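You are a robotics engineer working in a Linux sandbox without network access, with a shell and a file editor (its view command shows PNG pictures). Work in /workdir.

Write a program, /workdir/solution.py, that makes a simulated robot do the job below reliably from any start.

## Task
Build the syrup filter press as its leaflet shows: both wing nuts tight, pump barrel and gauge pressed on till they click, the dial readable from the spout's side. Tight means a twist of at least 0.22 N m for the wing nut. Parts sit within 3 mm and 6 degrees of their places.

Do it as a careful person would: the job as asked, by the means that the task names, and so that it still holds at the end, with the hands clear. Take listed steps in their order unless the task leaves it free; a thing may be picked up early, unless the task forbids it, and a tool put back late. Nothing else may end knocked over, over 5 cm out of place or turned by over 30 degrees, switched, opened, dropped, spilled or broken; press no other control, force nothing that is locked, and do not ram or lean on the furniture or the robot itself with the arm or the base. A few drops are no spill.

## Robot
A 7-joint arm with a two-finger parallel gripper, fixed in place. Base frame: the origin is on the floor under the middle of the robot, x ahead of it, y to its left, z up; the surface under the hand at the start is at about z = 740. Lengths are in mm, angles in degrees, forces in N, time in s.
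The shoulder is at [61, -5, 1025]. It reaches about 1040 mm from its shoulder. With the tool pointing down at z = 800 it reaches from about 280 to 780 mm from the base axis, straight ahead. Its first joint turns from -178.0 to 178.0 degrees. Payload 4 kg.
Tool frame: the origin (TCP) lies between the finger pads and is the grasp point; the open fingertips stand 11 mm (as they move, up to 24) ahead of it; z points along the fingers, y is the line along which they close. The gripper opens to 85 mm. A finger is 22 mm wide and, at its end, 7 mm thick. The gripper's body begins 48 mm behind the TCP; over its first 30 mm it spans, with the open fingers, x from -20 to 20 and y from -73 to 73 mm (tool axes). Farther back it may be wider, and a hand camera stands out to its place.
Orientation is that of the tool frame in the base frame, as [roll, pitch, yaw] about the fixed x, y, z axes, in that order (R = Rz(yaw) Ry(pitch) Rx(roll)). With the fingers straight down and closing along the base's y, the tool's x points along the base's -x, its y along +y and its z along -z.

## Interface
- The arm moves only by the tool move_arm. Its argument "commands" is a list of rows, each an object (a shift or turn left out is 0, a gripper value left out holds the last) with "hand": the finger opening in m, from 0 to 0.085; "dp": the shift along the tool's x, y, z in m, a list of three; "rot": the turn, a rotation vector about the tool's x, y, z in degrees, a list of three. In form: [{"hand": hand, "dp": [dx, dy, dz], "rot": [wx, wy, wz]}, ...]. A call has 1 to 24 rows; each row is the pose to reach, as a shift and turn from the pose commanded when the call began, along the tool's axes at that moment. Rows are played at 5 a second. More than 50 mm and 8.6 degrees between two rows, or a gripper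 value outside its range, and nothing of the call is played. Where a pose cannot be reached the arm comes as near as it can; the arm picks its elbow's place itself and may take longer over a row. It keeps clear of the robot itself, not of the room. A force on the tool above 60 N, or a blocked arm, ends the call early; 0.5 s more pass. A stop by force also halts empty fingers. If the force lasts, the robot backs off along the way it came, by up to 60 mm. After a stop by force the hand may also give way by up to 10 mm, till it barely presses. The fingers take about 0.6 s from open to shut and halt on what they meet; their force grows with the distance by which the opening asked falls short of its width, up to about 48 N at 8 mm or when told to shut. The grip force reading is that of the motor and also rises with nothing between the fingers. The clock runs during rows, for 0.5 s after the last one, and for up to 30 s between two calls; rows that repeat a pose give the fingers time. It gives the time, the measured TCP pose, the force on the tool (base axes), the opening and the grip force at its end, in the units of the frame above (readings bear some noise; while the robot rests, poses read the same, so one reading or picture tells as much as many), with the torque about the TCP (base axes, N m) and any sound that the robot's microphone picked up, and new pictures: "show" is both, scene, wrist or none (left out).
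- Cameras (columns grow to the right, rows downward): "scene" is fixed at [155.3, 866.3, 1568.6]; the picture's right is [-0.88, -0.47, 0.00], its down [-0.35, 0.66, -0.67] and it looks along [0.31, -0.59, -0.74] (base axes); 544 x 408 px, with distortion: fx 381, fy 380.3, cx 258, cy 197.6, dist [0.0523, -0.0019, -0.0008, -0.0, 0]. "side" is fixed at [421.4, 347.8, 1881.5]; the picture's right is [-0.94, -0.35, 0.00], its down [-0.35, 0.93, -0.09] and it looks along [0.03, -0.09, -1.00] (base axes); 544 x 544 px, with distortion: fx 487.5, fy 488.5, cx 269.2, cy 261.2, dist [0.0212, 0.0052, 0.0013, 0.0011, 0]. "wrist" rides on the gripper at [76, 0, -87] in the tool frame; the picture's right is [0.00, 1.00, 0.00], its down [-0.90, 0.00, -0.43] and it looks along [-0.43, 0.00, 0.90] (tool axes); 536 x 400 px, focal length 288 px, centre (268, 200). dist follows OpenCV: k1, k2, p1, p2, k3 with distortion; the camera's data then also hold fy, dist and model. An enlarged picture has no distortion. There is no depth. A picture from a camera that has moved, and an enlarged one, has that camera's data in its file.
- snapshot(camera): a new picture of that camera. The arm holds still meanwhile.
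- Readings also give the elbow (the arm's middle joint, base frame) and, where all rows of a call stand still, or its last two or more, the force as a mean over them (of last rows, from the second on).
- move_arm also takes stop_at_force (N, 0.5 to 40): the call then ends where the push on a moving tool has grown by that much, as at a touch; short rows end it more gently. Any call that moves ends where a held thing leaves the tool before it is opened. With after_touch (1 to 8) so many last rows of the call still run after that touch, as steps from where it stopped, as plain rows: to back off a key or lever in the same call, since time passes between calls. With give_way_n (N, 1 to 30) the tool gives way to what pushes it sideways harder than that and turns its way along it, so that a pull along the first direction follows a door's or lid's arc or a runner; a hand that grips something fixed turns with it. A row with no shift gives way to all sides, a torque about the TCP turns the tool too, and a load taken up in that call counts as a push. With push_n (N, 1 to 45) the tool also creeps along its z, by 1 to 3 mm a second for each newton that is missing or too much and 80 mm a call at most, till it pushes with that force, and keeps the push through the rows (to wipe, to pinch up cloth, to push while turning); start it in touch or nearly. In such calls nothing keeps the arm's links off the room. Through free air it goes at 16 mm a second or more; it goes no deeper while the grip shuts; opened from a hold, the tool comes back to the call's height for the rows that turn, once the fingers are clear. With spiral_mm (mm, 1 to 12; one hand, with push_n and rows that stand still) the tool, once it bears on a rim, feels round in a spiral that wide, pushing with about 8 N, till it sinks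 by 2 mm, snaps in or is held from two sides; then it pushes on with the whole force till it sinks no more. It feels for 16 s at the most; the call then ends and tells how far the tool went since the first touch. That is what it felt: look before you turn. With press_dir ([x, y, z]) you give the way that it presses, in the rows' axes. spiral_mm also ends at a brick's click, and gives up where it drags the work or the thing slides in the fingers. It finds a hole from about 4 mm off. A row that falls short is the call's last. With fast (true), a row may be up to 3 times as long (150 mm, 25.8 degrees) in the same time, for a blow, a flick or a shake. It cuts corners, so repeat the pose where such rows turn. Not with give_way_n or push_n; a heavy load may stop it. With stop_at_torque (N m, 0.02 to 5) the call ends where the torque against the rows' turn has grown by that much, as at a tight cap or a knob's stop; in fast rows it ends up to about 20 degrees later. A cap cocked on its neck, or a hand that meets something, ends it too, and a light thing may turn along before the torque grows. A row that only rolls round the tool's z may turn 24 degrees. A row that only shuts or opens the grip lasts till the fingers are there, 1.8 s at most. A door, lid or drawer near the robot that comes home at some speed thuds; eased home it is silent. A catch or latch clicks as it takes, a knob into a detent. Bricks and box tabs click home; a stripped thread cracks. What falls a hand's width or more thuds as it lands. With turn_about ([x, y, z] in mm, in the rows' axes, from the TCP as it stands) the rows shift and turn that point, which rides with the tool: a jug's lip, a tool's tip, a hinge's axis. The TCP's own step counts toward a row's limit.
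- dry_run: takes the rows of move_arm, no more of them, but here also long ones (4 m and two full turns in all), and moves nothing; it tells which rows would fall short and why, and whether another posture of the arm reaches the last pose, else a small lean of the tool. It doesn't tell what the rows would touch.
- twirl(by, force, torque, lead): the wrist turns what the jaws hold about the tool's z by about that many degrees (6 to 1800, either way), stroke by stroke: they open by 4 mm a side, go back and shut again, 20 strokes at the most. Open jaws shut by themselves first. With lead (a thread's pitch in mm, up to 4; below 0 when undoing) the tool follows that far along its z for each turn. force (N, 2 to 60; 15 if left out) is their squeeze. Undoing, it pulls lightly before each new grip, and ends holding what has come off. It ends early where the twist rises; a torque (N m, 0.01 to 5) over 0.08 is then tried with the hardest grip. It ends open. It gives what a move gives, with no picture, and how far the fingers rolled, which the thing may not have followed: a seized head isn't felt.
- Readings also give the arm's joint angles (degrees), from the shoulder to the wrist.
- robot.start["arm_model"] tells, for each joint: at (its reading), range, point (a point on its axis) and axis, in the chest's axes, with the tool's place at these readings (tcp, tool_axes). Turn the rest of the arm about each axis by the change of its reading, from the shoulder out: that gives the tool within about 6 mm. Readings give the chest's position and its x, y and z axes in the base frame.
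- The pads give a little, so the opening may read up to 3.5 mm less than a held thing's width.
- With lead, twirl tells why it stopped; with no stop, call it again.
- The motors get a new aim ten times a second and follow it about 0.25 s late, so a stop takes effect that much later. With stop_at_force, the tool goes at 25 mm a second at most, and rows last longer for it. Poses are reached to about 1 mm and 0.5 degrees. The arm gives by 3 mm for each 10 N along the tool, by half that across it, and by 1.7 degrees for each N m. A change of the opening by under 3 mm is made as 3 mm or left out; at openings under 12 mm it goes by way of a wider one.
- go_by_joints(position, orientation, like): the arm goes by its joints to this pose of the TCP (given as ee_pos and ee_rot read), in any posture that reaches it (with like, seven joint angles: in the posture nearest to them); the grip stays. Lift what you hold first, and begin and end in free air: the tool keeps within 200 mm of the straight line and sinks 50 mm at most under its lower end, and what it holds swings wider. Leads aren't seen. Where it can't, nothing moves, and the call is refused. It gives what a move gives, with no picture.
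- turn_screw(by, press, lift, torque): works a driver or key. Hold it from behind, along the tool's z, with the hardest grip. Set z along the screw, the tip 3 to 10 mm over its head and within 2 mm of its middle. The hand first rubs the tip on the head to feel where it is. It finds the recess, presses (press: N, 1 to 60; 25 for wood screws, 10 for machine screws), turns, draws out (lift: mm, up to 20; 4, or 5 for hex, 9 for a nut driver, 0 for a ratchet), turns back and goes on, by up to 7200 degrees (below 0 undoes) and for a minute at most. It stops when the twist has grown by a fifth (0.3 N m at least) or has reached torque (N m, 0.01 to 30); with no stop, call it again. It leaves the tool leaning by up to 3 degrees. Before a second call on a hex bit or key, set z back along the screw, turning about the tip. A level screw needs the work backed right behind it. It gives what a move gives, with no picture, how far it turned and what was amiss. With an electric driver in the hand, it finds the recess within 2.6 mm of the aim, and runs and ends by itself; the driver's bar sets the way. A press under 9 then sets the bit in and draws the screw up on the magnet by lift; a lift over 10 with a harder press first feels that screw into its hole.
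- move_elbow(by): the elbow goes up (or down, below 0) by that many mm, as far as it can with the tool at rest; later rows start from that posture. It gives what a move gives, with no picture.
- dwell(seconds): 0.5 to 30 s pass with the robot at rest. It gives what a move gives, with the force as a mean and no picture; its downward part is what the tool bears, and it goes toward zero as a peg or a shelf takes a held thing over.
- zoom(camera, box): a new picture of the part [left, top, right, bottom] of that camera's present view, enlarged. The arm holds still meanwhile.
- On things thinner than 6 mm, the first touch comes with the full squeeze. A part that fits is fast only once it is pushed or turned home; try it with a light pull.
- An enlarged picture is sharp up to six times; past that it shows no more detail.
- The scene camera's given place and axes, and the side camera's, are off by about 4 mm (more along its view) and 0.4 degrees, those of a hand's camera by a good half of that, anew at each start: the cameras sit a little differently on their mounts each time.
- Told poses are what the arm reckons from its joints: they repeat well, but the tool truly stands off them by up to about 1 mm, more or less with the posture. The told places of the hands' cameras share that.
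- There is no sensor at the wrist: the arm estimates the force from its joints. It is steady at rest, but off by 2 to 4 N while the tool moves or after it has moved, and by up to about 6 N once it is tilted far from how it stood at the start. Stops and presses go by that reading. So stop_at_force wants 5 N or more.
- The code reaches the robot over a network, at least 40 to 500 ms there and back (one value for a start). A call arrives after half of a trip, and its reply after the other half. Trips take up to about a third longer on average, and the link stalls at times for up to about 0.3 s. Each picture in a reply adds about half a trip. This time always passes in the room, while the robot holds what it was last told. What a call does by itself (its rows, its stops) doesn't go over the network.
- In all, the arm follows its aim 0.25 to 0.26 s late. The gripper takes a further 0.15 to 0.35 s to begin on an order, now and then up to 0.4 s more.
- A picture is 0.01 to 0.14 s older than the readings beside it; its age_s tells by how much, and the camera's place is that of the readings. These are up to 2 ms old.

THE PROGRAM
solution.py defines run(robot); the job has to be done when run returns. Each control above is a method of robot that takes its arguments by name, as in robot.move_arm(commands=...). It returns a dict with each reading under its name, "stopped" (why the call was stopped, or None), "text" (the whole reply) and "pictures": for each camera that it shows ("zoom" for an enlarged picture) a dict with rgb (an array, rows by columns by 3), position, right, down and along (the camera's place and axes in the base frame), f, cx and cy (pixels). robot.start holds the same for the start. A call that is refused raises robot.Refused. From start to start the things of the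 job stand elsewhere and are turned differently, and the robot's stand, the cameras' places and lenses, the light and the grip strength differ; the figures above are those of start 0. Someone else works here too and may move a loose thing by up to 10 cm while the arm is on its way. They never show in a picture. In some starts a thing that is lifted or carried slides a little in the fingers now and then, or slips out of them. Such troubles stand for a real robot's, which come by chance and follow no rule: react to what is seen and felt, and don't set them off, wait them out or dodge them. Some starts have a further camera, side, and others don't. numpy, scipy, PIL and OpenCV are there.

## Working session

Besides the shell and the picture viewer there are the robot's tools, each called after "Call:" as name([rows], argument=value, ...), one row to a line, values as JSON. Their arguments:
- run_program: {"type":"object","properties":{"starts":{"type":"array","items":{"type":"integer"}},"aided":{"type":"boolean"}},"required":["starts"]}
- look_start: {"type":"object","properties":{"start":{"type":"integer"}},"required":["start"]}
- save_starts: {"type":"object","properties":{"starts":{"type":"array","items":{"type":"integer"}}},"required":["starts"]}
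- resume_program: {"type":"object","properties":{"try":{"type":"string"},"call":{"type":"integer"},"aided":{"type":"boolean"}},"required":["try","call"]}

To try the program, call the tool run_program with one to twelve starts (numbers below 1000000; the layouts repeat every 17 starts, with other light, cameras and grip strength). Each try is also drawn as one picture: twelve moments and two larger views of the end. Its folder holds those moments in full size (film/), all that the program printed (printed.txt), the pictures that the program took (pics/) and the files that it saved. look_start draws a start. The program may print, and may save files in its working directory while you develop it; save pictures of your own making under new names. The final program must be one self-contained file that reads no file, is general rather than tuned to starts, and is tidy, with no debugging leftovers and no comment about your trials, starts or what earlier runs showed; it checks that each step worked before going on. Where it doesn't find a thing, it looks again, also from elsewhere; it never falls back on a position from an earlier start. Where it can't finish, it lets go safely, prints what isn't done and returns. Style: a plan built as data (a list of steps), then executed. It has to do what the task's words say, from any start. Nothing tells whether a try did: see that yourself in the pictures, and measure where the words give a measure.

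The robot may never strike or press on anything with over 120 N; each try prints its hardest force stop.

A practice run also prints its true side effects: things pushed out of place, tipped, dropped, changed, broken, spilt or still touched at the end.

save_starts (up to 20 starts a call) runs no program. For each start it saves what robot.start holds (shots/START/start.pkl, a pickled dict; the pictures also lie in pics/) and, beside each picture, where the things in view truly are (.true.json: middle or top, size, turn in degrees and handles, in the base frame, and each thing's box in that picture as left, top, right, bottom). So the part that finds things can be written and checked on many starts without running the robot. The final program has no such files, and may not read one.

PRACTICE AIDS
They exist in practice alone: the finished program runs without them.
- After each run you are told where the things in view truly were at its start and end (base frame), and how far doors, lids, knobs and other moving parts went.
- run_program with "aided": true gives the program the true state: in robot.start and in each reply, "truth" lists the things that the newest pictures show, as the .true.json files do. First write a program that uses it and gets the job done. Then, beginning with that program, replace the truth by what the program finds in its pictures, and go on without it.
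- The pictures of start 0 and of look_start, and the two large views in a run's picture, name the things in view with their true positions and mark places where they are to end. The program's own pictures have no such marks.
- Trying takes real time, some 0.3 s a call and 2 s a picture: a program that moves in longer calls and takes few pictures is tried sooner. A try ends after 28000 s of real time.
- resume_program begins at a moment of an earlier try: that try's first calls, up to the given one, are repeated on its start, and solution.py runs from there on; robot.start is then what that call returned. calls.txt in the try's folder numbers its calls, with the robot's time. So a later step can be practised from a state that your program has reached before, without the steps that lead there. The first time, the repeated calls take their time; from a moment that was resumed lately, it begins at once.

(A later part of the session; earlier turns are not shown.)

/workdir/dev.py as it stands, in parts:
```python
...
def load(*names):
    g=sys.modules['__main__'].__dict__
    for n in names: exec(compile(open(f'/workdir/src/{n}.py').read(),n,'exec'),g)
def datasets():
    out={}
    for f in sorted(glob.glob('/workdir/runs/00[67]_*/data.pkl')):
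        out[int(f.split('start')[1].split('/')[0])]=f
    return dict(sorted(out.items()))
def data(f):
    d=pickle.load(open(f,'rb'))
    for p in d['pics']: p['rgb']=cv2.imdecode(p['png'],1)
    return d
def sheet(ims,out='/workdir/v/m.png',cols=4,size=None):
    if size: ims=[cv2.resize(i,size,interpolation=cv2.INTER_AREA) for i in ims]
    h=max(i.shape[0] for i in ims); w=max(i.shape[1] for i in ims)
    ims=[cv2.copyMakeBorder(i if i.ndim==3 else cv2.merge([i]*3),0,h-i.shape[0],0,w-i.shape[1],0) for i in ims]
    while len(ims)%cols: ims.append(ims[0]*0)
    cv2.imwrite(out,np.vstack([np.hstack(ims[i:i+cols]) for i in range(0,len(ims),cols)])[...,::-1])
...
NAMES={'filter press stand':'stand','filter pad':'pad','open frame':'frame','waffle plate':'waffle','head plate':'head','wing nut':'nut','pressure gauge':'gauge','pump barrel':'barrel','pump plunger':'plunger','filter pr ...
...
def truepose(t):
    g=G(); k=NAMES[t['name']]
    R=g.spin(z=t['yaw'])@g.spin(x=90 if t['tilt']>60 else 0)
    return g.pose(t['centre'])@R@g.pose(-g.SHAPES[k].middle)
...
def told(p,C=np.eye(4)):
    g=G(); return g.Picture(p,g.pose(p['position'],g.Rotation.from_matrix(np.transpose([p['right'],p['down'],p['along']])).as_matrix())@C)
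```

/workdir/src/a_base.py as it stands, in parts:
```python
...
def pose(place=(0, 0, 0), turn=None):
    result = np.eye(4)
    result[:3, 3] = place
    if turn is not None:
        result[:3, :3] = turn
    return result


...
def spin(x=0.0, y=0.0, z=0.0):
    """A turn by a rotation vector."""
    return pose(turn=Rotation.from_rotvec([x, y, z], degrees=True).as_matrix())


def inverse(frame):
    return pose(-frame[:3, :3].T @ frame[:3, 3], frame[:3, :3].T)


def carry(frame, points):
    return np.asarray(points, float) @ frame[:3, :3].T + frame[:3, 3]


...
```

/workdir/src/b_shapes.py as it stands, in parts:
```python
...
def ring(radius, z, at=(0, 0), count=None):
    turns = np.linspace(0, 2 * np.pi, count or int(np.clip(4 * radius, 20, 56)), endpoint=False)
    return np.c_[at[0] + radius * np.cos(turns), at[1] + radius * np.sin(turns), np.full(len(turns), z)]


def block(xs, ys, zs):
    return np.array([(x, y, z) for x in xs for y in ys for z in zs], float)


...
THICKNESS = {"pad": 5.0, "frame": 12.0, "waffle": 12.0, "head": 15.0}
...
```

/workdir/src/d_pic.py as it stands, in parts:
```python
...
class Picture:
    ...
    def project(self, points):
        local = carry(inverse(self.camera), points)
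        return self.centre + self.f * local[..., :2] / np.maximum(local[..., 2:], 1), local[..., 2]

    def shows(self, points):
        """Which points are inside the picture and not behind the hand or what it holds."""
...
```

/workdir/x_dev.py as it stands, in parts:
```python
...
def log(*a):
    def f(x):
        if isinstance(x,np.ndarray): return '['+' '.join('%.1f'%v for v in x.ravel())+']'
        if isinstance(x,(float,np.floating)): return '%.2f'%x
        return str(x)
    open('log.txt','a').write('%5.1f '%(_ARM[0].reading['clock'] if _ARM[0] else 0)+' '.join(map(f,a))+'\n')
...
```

```bash
cd /workdir && cat e4.py; ls runs runs/007_start1 shots/0 shots/0/pics; python3 -c "
import json
d=json.load(open('shots/0/pics/000_scene.true.json'))
print(json.dumps(d)[:3000])"
```

```text
import pickle,time
MOUNT=pose((76,0,-87),np.array([[0,-.902,-.4319],[1,0,0],[0,-.4319,.902]]))
class A:
    def __init__(s,robot):
        s.robot=robot; s.r=robot.start; s.K=Chain(s.r); s.hand=.085; s.pics=[]; s.truth={}
        s.note(s.r)
    def note(s,r):
        if 'ee_pos' in r: s.r=r
        for t in r.get('truth') or []: s.truth[(t['name'],tuple(t['centre']))]=t
        return r
    @property
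    def T(s): return pose(s.r['ee_pos'],Rotation.from_euler('xyz',s.r['ee_rot'],degrees=True).as_matrix())
    def play(s,path,**k):
        pts=[]; last=s.T
        for T in path:
            n=int(np.ceil(max(length((T-last)[:3,3])/47,length(turn_of(inverse(last)@T))/8,.01)))
            pts+=[between(last,T,(i+1)/n) for i in range(n)]; last=T
        for i in range(0,len(pts),24):
            B=inverse(s.T if i==0 else pts[i-1])
            s.note(s.robot.move_arm(commands=[dict(hand=s.hand,dp=list((B@T)[:3,3]/1000),rot=list(turn_of(B@T))) for T in pts[i:i+24]],**k))
            if s.r['stopped']: print(s.r['stopped'])
    def travel(s,T,h=950):
        a=s.T.copy(); a[2,3]=max(a[2,3],h); b=T.copy(); b[2,3]=max(b[2,3],h)
        (q0,q1),m=s.K.solve([a,b]); q0=np.array(s.r['joint angles']) if m[0]<0 else q0
        if m[1]<0: print('unreachable'); return False
        F=s.K.forward(np.linspace(q0,q1,200))[0]
        path=[a]
        for i,f in enumerate(F[1:],1):
            if length((f-path[-1])[:3,3])>46 or length(turn_of(inverse(path[-1])@f))>7.8: path.append(F[i-1])
        s.play(path+[b,T]); return True
    def zoom(s,box,tag):
        p=s.note(s.robot.zoom(camera='wrist',box=[float(x) for x in box]))['pictures']['zoom']
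        p=dict(p); p['png']=cv2.imencode('.png',p.pop('rgb'))[1]; p.update(tag=tag,tool=s.T,width=s.r['width'],joints=s.r['joint angles']); s.pics.append(p)
    def at(s,P,size,tag):
        q=carry(inverse(s.T@MOUNT),P); u=268+288.4*q[0]/q[2]; v=200+288.4*q[1]/q[2]
        h=min(max(288.4*size/q[2]/2,33.4),200); w=h*1.34
        u=np.clip(u,w,536-w); v=np.clip(v,h,400-h); s.zoom([u-w,v-h,u+w,v+h],tag)
    def look(s,P,yaws,h,leans=(0,15,-15,30)):
        for lean in leans:
            Ts=[downward(P,y,lean)@shift(z=-h) for y in yaws]
            q,m=s.K.solve(Ts); q2,m2=s.K.solve([shift(z=max(0,950-T[2,3]))@T for T in Ts]); m=np.minimum(m,m2)
            c=np.where(m>8,np.abs(q-s.r['joint angles']).max(1),1e9)
            if c.min()<1e8: return s.travel(Ts[c.argmin()])
        print('no look',P)
def run(robot):
    t0=time.time(); a=A(robot)
    azs=[-45,-13,20,52,85]
    if a.r['joint angles'][0]>25: azs=azs[::-1]
    for i,az in enumerate(azs):
        T=pose(a.K.foot)@spin(z=az)@downward((560,0,1170),0,20)
        if i==0:
            a.note(robot.go_by_joints(position=list(T[:3,3]),orientation=list(Rotation.from_matrix(T[:3,:3]).as_euler('xyz',degrees=True)),like=list(a.K.solve(T)[0][0])))
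        else: a.travel(T)
        a.zoom([120,0,416,221],'survey'); a.zoom([135,185,401,383.5],'survey')
    c=a.r['clock']; j=a.r['joint angles']; a.note(robot.move_elbow(by=200)); print(round(a.r['clock']-c,1),j[2],a.r['joint angles'][2])
    things=list(a.truth.values())
    things.sort(key=lambda t:heading(t['centre']),reverse=azs[-1]>0)
    npad=0
    for t in things:
        P=np.array(t['centre']); n=t['name']
        if 'tray' in n or 'leaflet' in n: continue
        if n=='filter pad':
            npad+=1
            if npad in(2,3): continue
        if 'stand' in n:
            for k,y in enumerate((0,90,180)):
                if a.look(P,[t['yaw']+y],150,(0,)): a.at(P-[0,0,20],230,(n,t['centre']))
            a.zoom([60,225,220,344.4],'finger'); a.zoom([316,225,476,344.4],'finger')
        elif t['size'][0]>100:
            if a.look(P,[t['yaw'],t['yaw']+180],150): a.at(P,200,(n,t['centre']))
        else:
            if a.look(P,np.arange(0,360,30),150): a.at(P,150 if 'pump' in n else 90,(n,t['centre']))
    pickle.dump(dict(pics=a.pics,truth=things,start={k:v for k,v in robot.start.items() if k not in ('scene','side','wrist','pictures')}),open('data.pkl','wb'))
    print(len(things),round(time.time()-t0),a.r['joint angles'][2])
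runs:
002_start0
003_start0
004_start0
005_start0
006_start0
006_start13
006_start3
006_start6
007_start1
007_start10
007_start11
007_start14
007_start15
007_start3
007_start5
007_start7
007_start8
007_start9
008_start1
008_start5
009_start3
009_start5
010_start5
011_start5
012_start5
013_start5

runs/007_start1:
calls.txt
data.pkl
film
film.png
pics
printed.txt
solution.py

shots/0:
pics
start.pkl

shots/0/pics:
000_scene.json
000_scene.png
000_scene.true.json
000_side.json
000_side.png
000_side.true.json
000_wrist.json
000_wrist.png
000_wrist.true.json
{"time_s": 0.0, "things": [{"name": "filter press stand", "centre": [541.0, 213.0, 809.0], "size": [180.0, 110.0, 138.0], "yaw": -4.0, "tilt": 0, "foot_top_z": [740.0, 878.0], "box": [210, 152, 282, 221]}, {"name": "filter pad", "centre": [428.0, 647.0, 760.0], "size": [155.0, 58.0, 5.0], "yaw": 0.0, "tilt": 0, "foot_top_z": [758.0, 763.0], "box": [153, 315, 231, 376]}, {"name": "open frame", "centre": [361.0, 69.0, 764.0], "size": [155.0, 58.0, 12.0], "yaw": -8.0, "tilt": 0, "foot_top_z": [758.0, 770.0], "box": [295, 163, 352, 198]}, {"name": "filter pad", "centre": [428.0, 559.0, 760.0], "size": [155.0, 58.0, 5.0], "yaw": 0.0, "tilt": 0, "foot_top_z": [758.0, 763.0], "box": [179, 283, 251, 336]}, {"name": "waffle plate", "centre": [393.0, -110.0, 764.0], "size": [155.0, 58.0, 12.0], "yaw": 7.0, "tilt": 0, "foot_top_z": [758.0, 770.0], "box": [308, 130, 359, 155]}, {"name": "filter pad", "centre": [428.0, 471.0, 760.0], "size": [155.0, 58.0, 5.0], "yaw": 0.0, "tilt": 0, "foot_top_z": [758.0, 763.0], "box": [201, 255, 269, 302]}, {"name": "open frame", "centre": [566.0, -205.0, 757.0], "size": [155.0, 58.0, 12.0], "yaw": -31.0, "tilt": 8, "foot_top_z": [740.0, 775.0], "box": [278, 102, 317, 127]}, {"name": "filter pad",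 "centre": [428.0, 383.0, 760.0], "size": [155.0, 58.0, 5.0], "yaw": 0.0, "tilt": 0, "foot_top_z": [758.0, 763.0], "box": [220, 231, 284, 272]}, {"name": "head plate", "centre": [383.0, -23.0, 771.0], "size": [155.0, 58.0, 27.0], "yaw": 7.0, "tilt": 0, "foot_top_z": [758.0, 785.0], "box": [300, 145, 354, 173]}, {"name": "pump plunger", "centre": [616.0, -47.0, 792.0], "size": [30.0, 30.0, 104.0], "yaw": 84.0, "tilt": 0, "foot_top_z": [740.0, 844.0], "box": [260, 112, 269, 141]}, {"name": "wing nut", "centre": [576.0, 612.0, 755.0], "size": [38.0, 18.0, 23.0], "yaw": -111.0, "tilt": 90, "foot_top_z": [746.0, 764.0], "box": [140, 295, 157, 310]}, {"name": "wing nut", "centre": [558.0, 405.0, 757.0], "size": [38.0, 18.0, 23.0], "yaw": -90.0, "tilt": 0, "foot_top_z": [746.0, 769.0], "box": [199, 230, 208, 244]}, {"name": "pump barrel", "centre": [517.0, -88.0, 762.0], "size": [34.0, 33.0, 80.0], "yaw": -88.0, "tilt": 90, "foot_top_z": [745.0, 780.0], "box": [283, 127, 309, 144]}, {"name": "pressure gauge", "centre": [504.0, 63.0, 760.0], "size": [36.0, 36.0, 29.0], "yaw": -83.0, "tilt": 0, "foot_top_z": [746.0, 775.0], "box": [274, 157, 286, 170]}, {"name": "press plate tray", "centre": [430.0, -61.0, 750.0], "size": [340.0, 260.0, 20.0], "yaw": -83.0, "tilt": 0, "foot_top_z": [740.0, 760.0], "box": [261, 113, 367, 199]}]}
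```

View /workdir/start0/pics/000_scene.png

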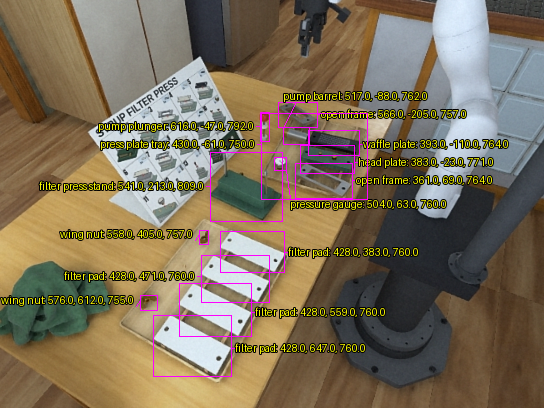

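```bash
cd /workdir && cat > t_view.py <<'EOF'
from dev import *
load('a_base','b_shapes','c_kin','d_pic')
D=datasets(); print(list(D))
st=int(sys.argv[1]); d=data(D[st])
ims=[p['rgb'] for p in d['pics'] if p['tag']=='survey']
print([i.shape for i in ims][:2],[ (p['f'],p['position']) for p in d['pics'] if p['tag']=='survey'][:2])
sheet(ims[0::2][::-1]+ims[1::2][::-1],cols=5,size=(400,298))
EOF
python3 t_view.py 5
```

```text
[0, 1, 3, 5, 6, 7, 8, 9, 10, 11, 13, 14, 15]
[(400, 536, 3), (400, 536, 3)] [(522.0, array([ 110.4,  600.3, 1278.1])), (581.2, array([ 110.4,  600.3, 1278. ]))]
```

View /workdir/v/m.png

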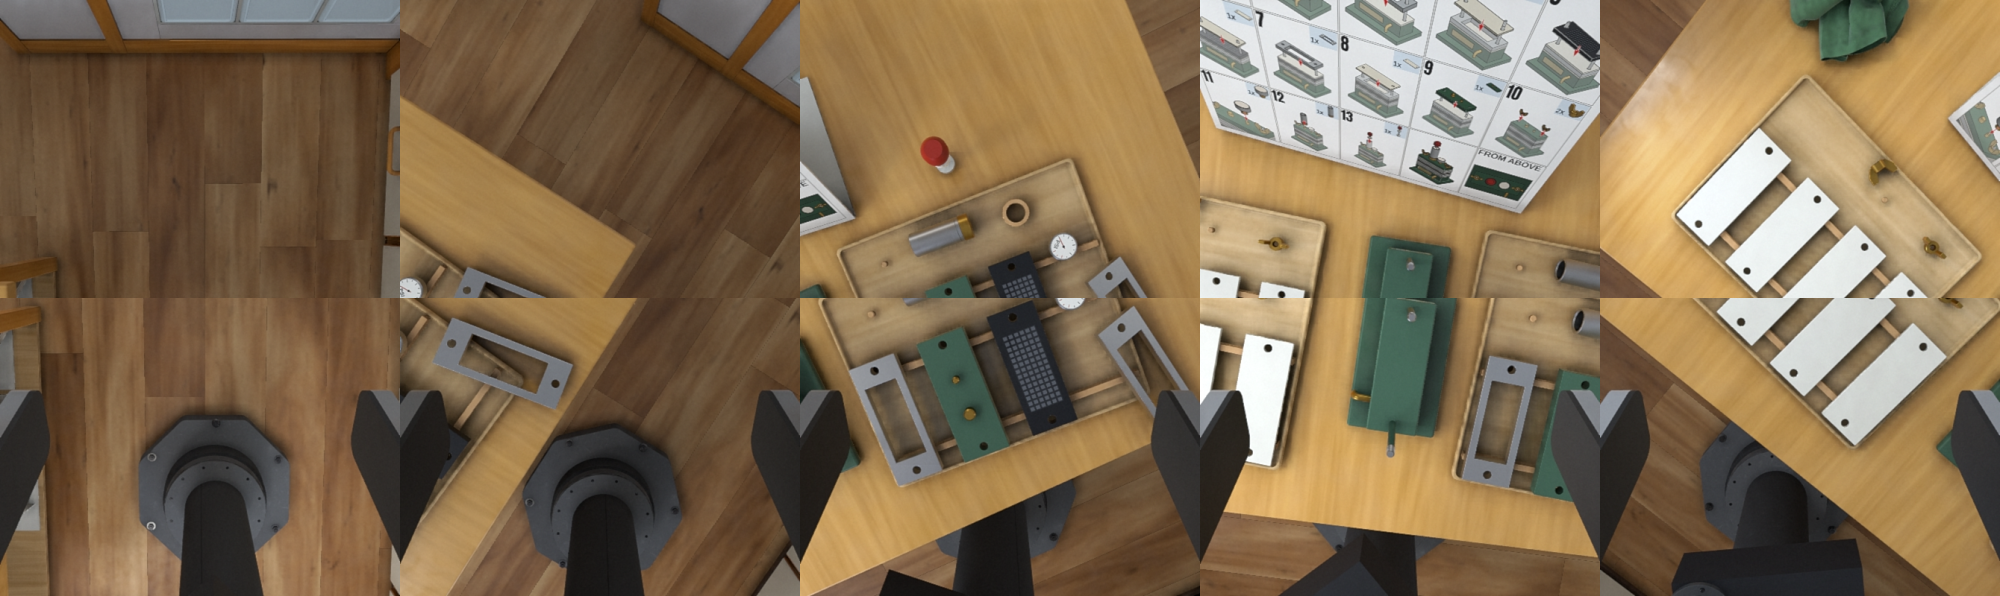

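```bash
cd /workdir && cat > t_col.py <<'EOF'
from dev import *
load('a_base','b_shapes','c_kin','d_pic')
D=datasets(); cal=pickle.load(open('cal.pkl','rb')); print(list(cal))
rows={}
for st,f in D.items():
    d=data(f); pics=[told(p,cal.get(st,np.eye(4))) for p in d['pics'] if p['tag']=='survey']
    def feat(rgb):
        L=np.log(rgb.astype('f4')+6); return np.c_[L[:,1],L[:,0]-L[:,1],L[:,2]-L[:,1]]
    def get(P):
        out=[]
        for p in pics:
            px,z=p.project(P); ok=p.shows(P)&(z>0)
            if ok.any(): out.append(p.rgb[np.rint(px[ok,1]).astype(int),np.rint(px[ok,0]).astype(int)])
        return feat(np.vstack(out)) if out else np.zeros((0,3))
    S=[t for t in d['truth'] if 'stand' in t['name']][0]; F=truepose(S)
    tab=get(carry(F,np.vstack([block(np.arange(-90,91,10),(-64,-60,60,64),(0,)),block((-100,100,-110,110),np.arange(-50,51,10),(0,))]))); ref=np.median(tab,0)
    print(st,'table',ref,np.exp(ref[0]))
    rows.setdefault('table',[]).append(tab-ref)
    for t in d['truth']:
        k=NAMES[t['name']]
        if k=='leaflet': continue
        if k=='tray':
            F=pose(t['centre'])@spin(z=t['yaw']); rows.setdefault('tray',[]).append(get(carry(F,block(np.arange(-150,151,10),(112,116),(-4,))))-ref); continue
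        F=truepose(t)
        if k in('pad','waffle'): P=block(np.arange(-55,56,5),np.arange(-20,21,5),(THICKNESS[k],))
        elif k=='head': P=block(np.arange(-55,56,5),(-20,-16,16,20),(15,))
        elif k=='frame': P=block((-58,-55,55,58),np.arange(-20,21,4),(12,))
        elif k=='stand': P=block(np.arange(-40,41,5),np.arange(-20,21,5),(50,))
        elif k=='gauge': P=np.vstack([ring(r,29) for r in(6,9,12)])
        elif k=='plunger': P=np.vstack([ring(r,102) for r in(3,6,9)])
        elif k=='nut':
            P=np.vstack([ring(6.5,11),block((-15,-12,12,15),(0,),(18,))]) if t['tilt']<60 else carry(inverse(F),np.array(t['centre'])+(block((-14,-12,12,14),(-3,-5,-7),(2,)).tolist()+block((-4,0,4),(4,7),(8,)).tolist())@spin(z=t['yaw'])[:3,:3].T)
        elif k=='barrel':
            P=carry(inverse(F),np.array(t['centre'])+block((-8,-4,0,4,8),np.arange(-24,25,4),(14,))@spin(z=t['yaw'])[:3,:3].T)
        rows.setdefault(k,[]).append(get(carry(F,P))-ref)
for k,v in rows.items():
    m=np.array([np.median(x,0) for x in v if len(x)>5]); a=np.vstack(v)
    print('%-8s'%k,'medians min',m.min(0),'max',m.max(0),' all 5/50/95',*np.percentile(a,[5,50,95],axis=0))
EOF
OMP_NUM_THREADS=1 python3 t_col.py
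```

```text
[1, 3, 5, 7, 8, 9, 10, 11, 14, 15]
0 table [ 4.83  0.26 -0.44] 125.00001
1 table [ 4.86  0.28 -0.56] 128.99998
3 table [ 4.84  0.21 -0.46] 125.99999
5 table [ 4.85  0.23 -0.46] 128.0
6 table [ 4.79  0.24 -0.52] 120.000015
7 table [ 4.73  0.24 -0.48] 113.00001
8 table [ 4.91  0.28 -0.5 ] 136.0
9 table [ 4.75  0.23 -0.48] 115.498886
10 table [ 4.96  0.24 -0.47] 143.00003
11 table [ 4.84  0.25 -0.49] 125.99999
13 table [ 4.89  0.25 -0.5 ] 132.99997
14 table [ 4.69  0.3  -0.51] 108.49889
15 table [ 4.72  0.24 -0.47] 111.999985
table    medians min [-0.  0.  0.] max [0. 0. 0.]  all 5/50/95 [-0.77 -0.21 -0.08] [0. 0. 0.] [0.31 0.04 0.43]
pad      medians min [ 0.53 -0.27  0.43] max [ 0.85 -0.23  0.52]  all 5/50/95 [ 0.52 -0.27  0.43] [ 0.67 -0.25  0.46] [ 0.82 -0.23  0.52]
nut      medians min [-0.45 -0.02 -0.36] max [ 0.05  0.04 -0.07]  all 5/50/95 [-0.61 -0.08 -0.57] [-0.24  0.01 -0.28] [0.34 0.1  0.09]
stand    medians min [-0.23 -0.59  0.3 ] max [-0.03 -0.56  0.35]  all 5/50/95 [-0.54 -0.61  0.29] [-0.16 -0.58  0.32] [ 0.   -0.22  0.47]
frame    medians min [-0.14 -0.27  0.47] max [ 0.38 -0.23  0.53]  all 5/50/95 [-0.62 -0.27  0.43] [ 0.13 -0.25  0.5 ] [ 0.43 -0.19  0.53]
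gauge    medians min [ 0.54 -0.27  0.45] max [ 0.77 -0.24  0.5 ]  all 5/50/95 [-0.27 -0.28  0.44] [ 0.62 -0.25  0.47] [ 0.78 -0.16  0.51]
head     medians min [-0.37 -0.57  0.3 ] max [-0.04 -0.53  0.35]  all 5/50/95 [-0.7  -0.6   0.29] [-0.2  -0.56  0.32] [ 0.05 -0.18  0.46]
plunger  medians min [-0.89  0.72  0.29] max [-0.49  0.82  0.36]  all 5/50/95 [-1.    0.68  0.15] [-0.82  0.78  0.33] [-0.5   0.86  0.37]
tray     medians min [-0.09 -0.1   0.15] max [ 0.5  -0.05  0.21]  all 5/50/95 [-0.32 -0.15  0.11] [ 0.19 -0.07  0.17] [ 0.5  -0.03  0.37]
barrel   medians min [-0.34 -0.24  0.33] max [ 0.3  -0.14  0.51]  all 5/50/95 [-0.3  -0.26  0.31] [ 0.05 -0.23  0.48] [ 0.61 -0.13  0.52]
waffle   medians min [-1.03 -0.29  0.52] max [-0.36 -0.24  0.6 ]  all 5/50/95 [-1.23 -0.31  0.39] [-0.71 -0.27  0.55] [-0.06 -0.16  0.6 ]
```

```bash
cd /workdir && cat > t_col2.py <<'EOF'
from dev import *
load('a_base','b_shapes','c_kin','d_pic')
D=datasets()
ims=[]
for st in map(int,sys.argv[1:]):
    d=data(D[st]); pics=[told(p) for p in d['pics'] if p['tag']=='survey']
    nuts=[t for t in d['truth'] if 'nut' in t['name']]
    for t in nuts:
        P=np.array([t['centre']],float)
        p=min(pics,key=lambda p:np.abs(p.project(P)[0][0]-p.centre).max()+1e4*(not p.shows(P)[0]))
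        u,v=p.project(P)[0][0].astype(int); im=cv2.copyMakeBorder(p.rgb,60,60,60,60,0)[v:v+120,u:u+120]
        L=np.log(cv2.GaussianBlur(im.astype('f4'),(0,0),.8)+6); b=L[...,2]-L[...,1]
        ims+=[cv2.resize(im,None,fx=2,fy=2,interpolation=cv2.INTER_CUBIC),cv2.resize(np.clip((-b-.3)*400,0,255).astype('u1'),None,fx=2,fy=2)]
sheet(ims,cols=8)
EOF
OMP_NUM_THREADS=1 python3 t_col2.py 0 1 3 6 7 8 9 10 11 14
```

```text
(no output)
```

View /workdir/v/m.png

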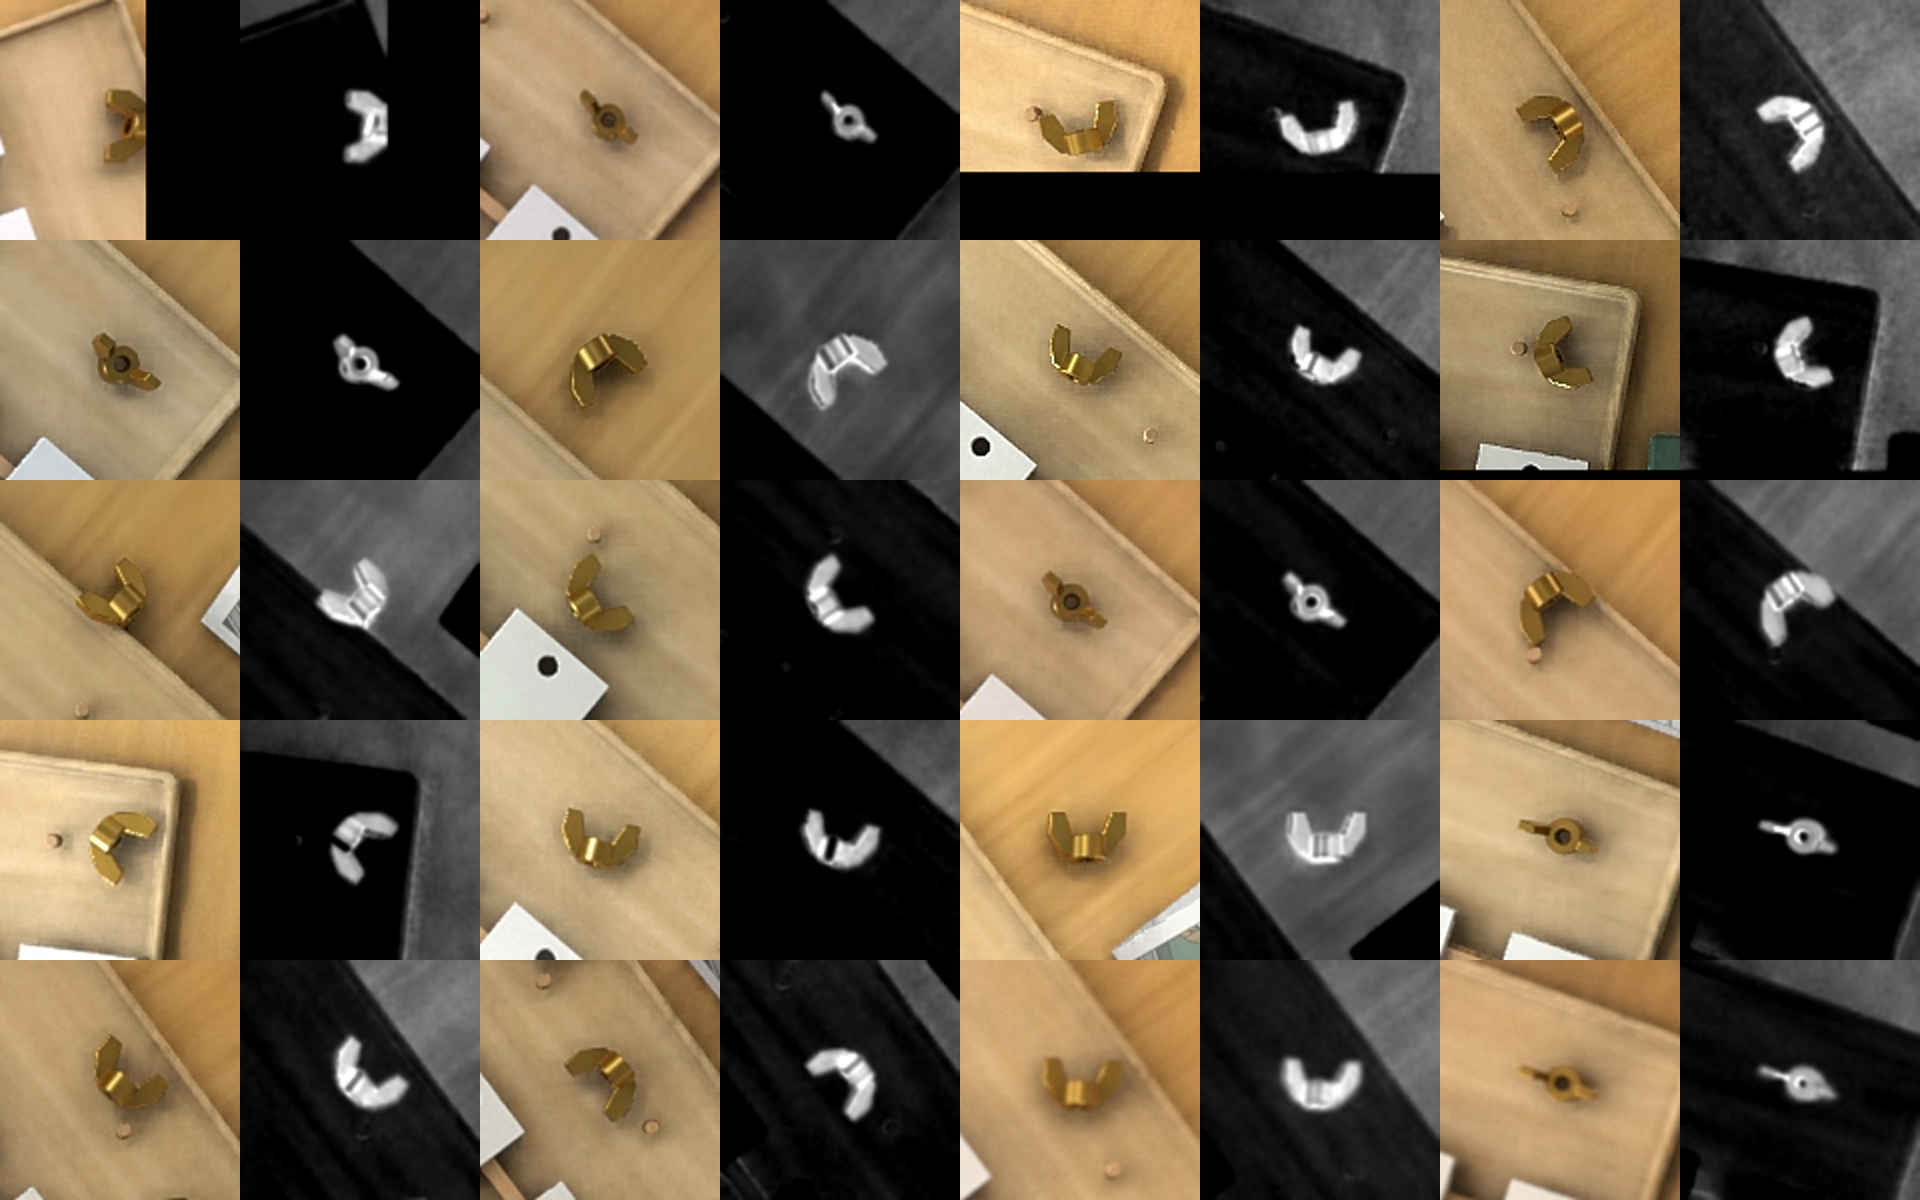

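```bash
cd /workdir && cp -r src src_old1 && cat > t_close.py <<'EOF'
from dev import *
load('a_base','b_shapes','c_kin','d_pic')
D=datasets(); ims=[]
for st in (1,7,10,14):
    d=data(D[st])
    for n in ('gauge','barrel','plunger','waffle'):
        for p in d['pics']:
            if isinstance(p['tag'],tuple) and n in p['tag'][0]: ims.append(p['rgb']); break
sheet(ims,cols=4,size=(402,300))
EOF
python3 t_close.py
```

```text
(no output)
```

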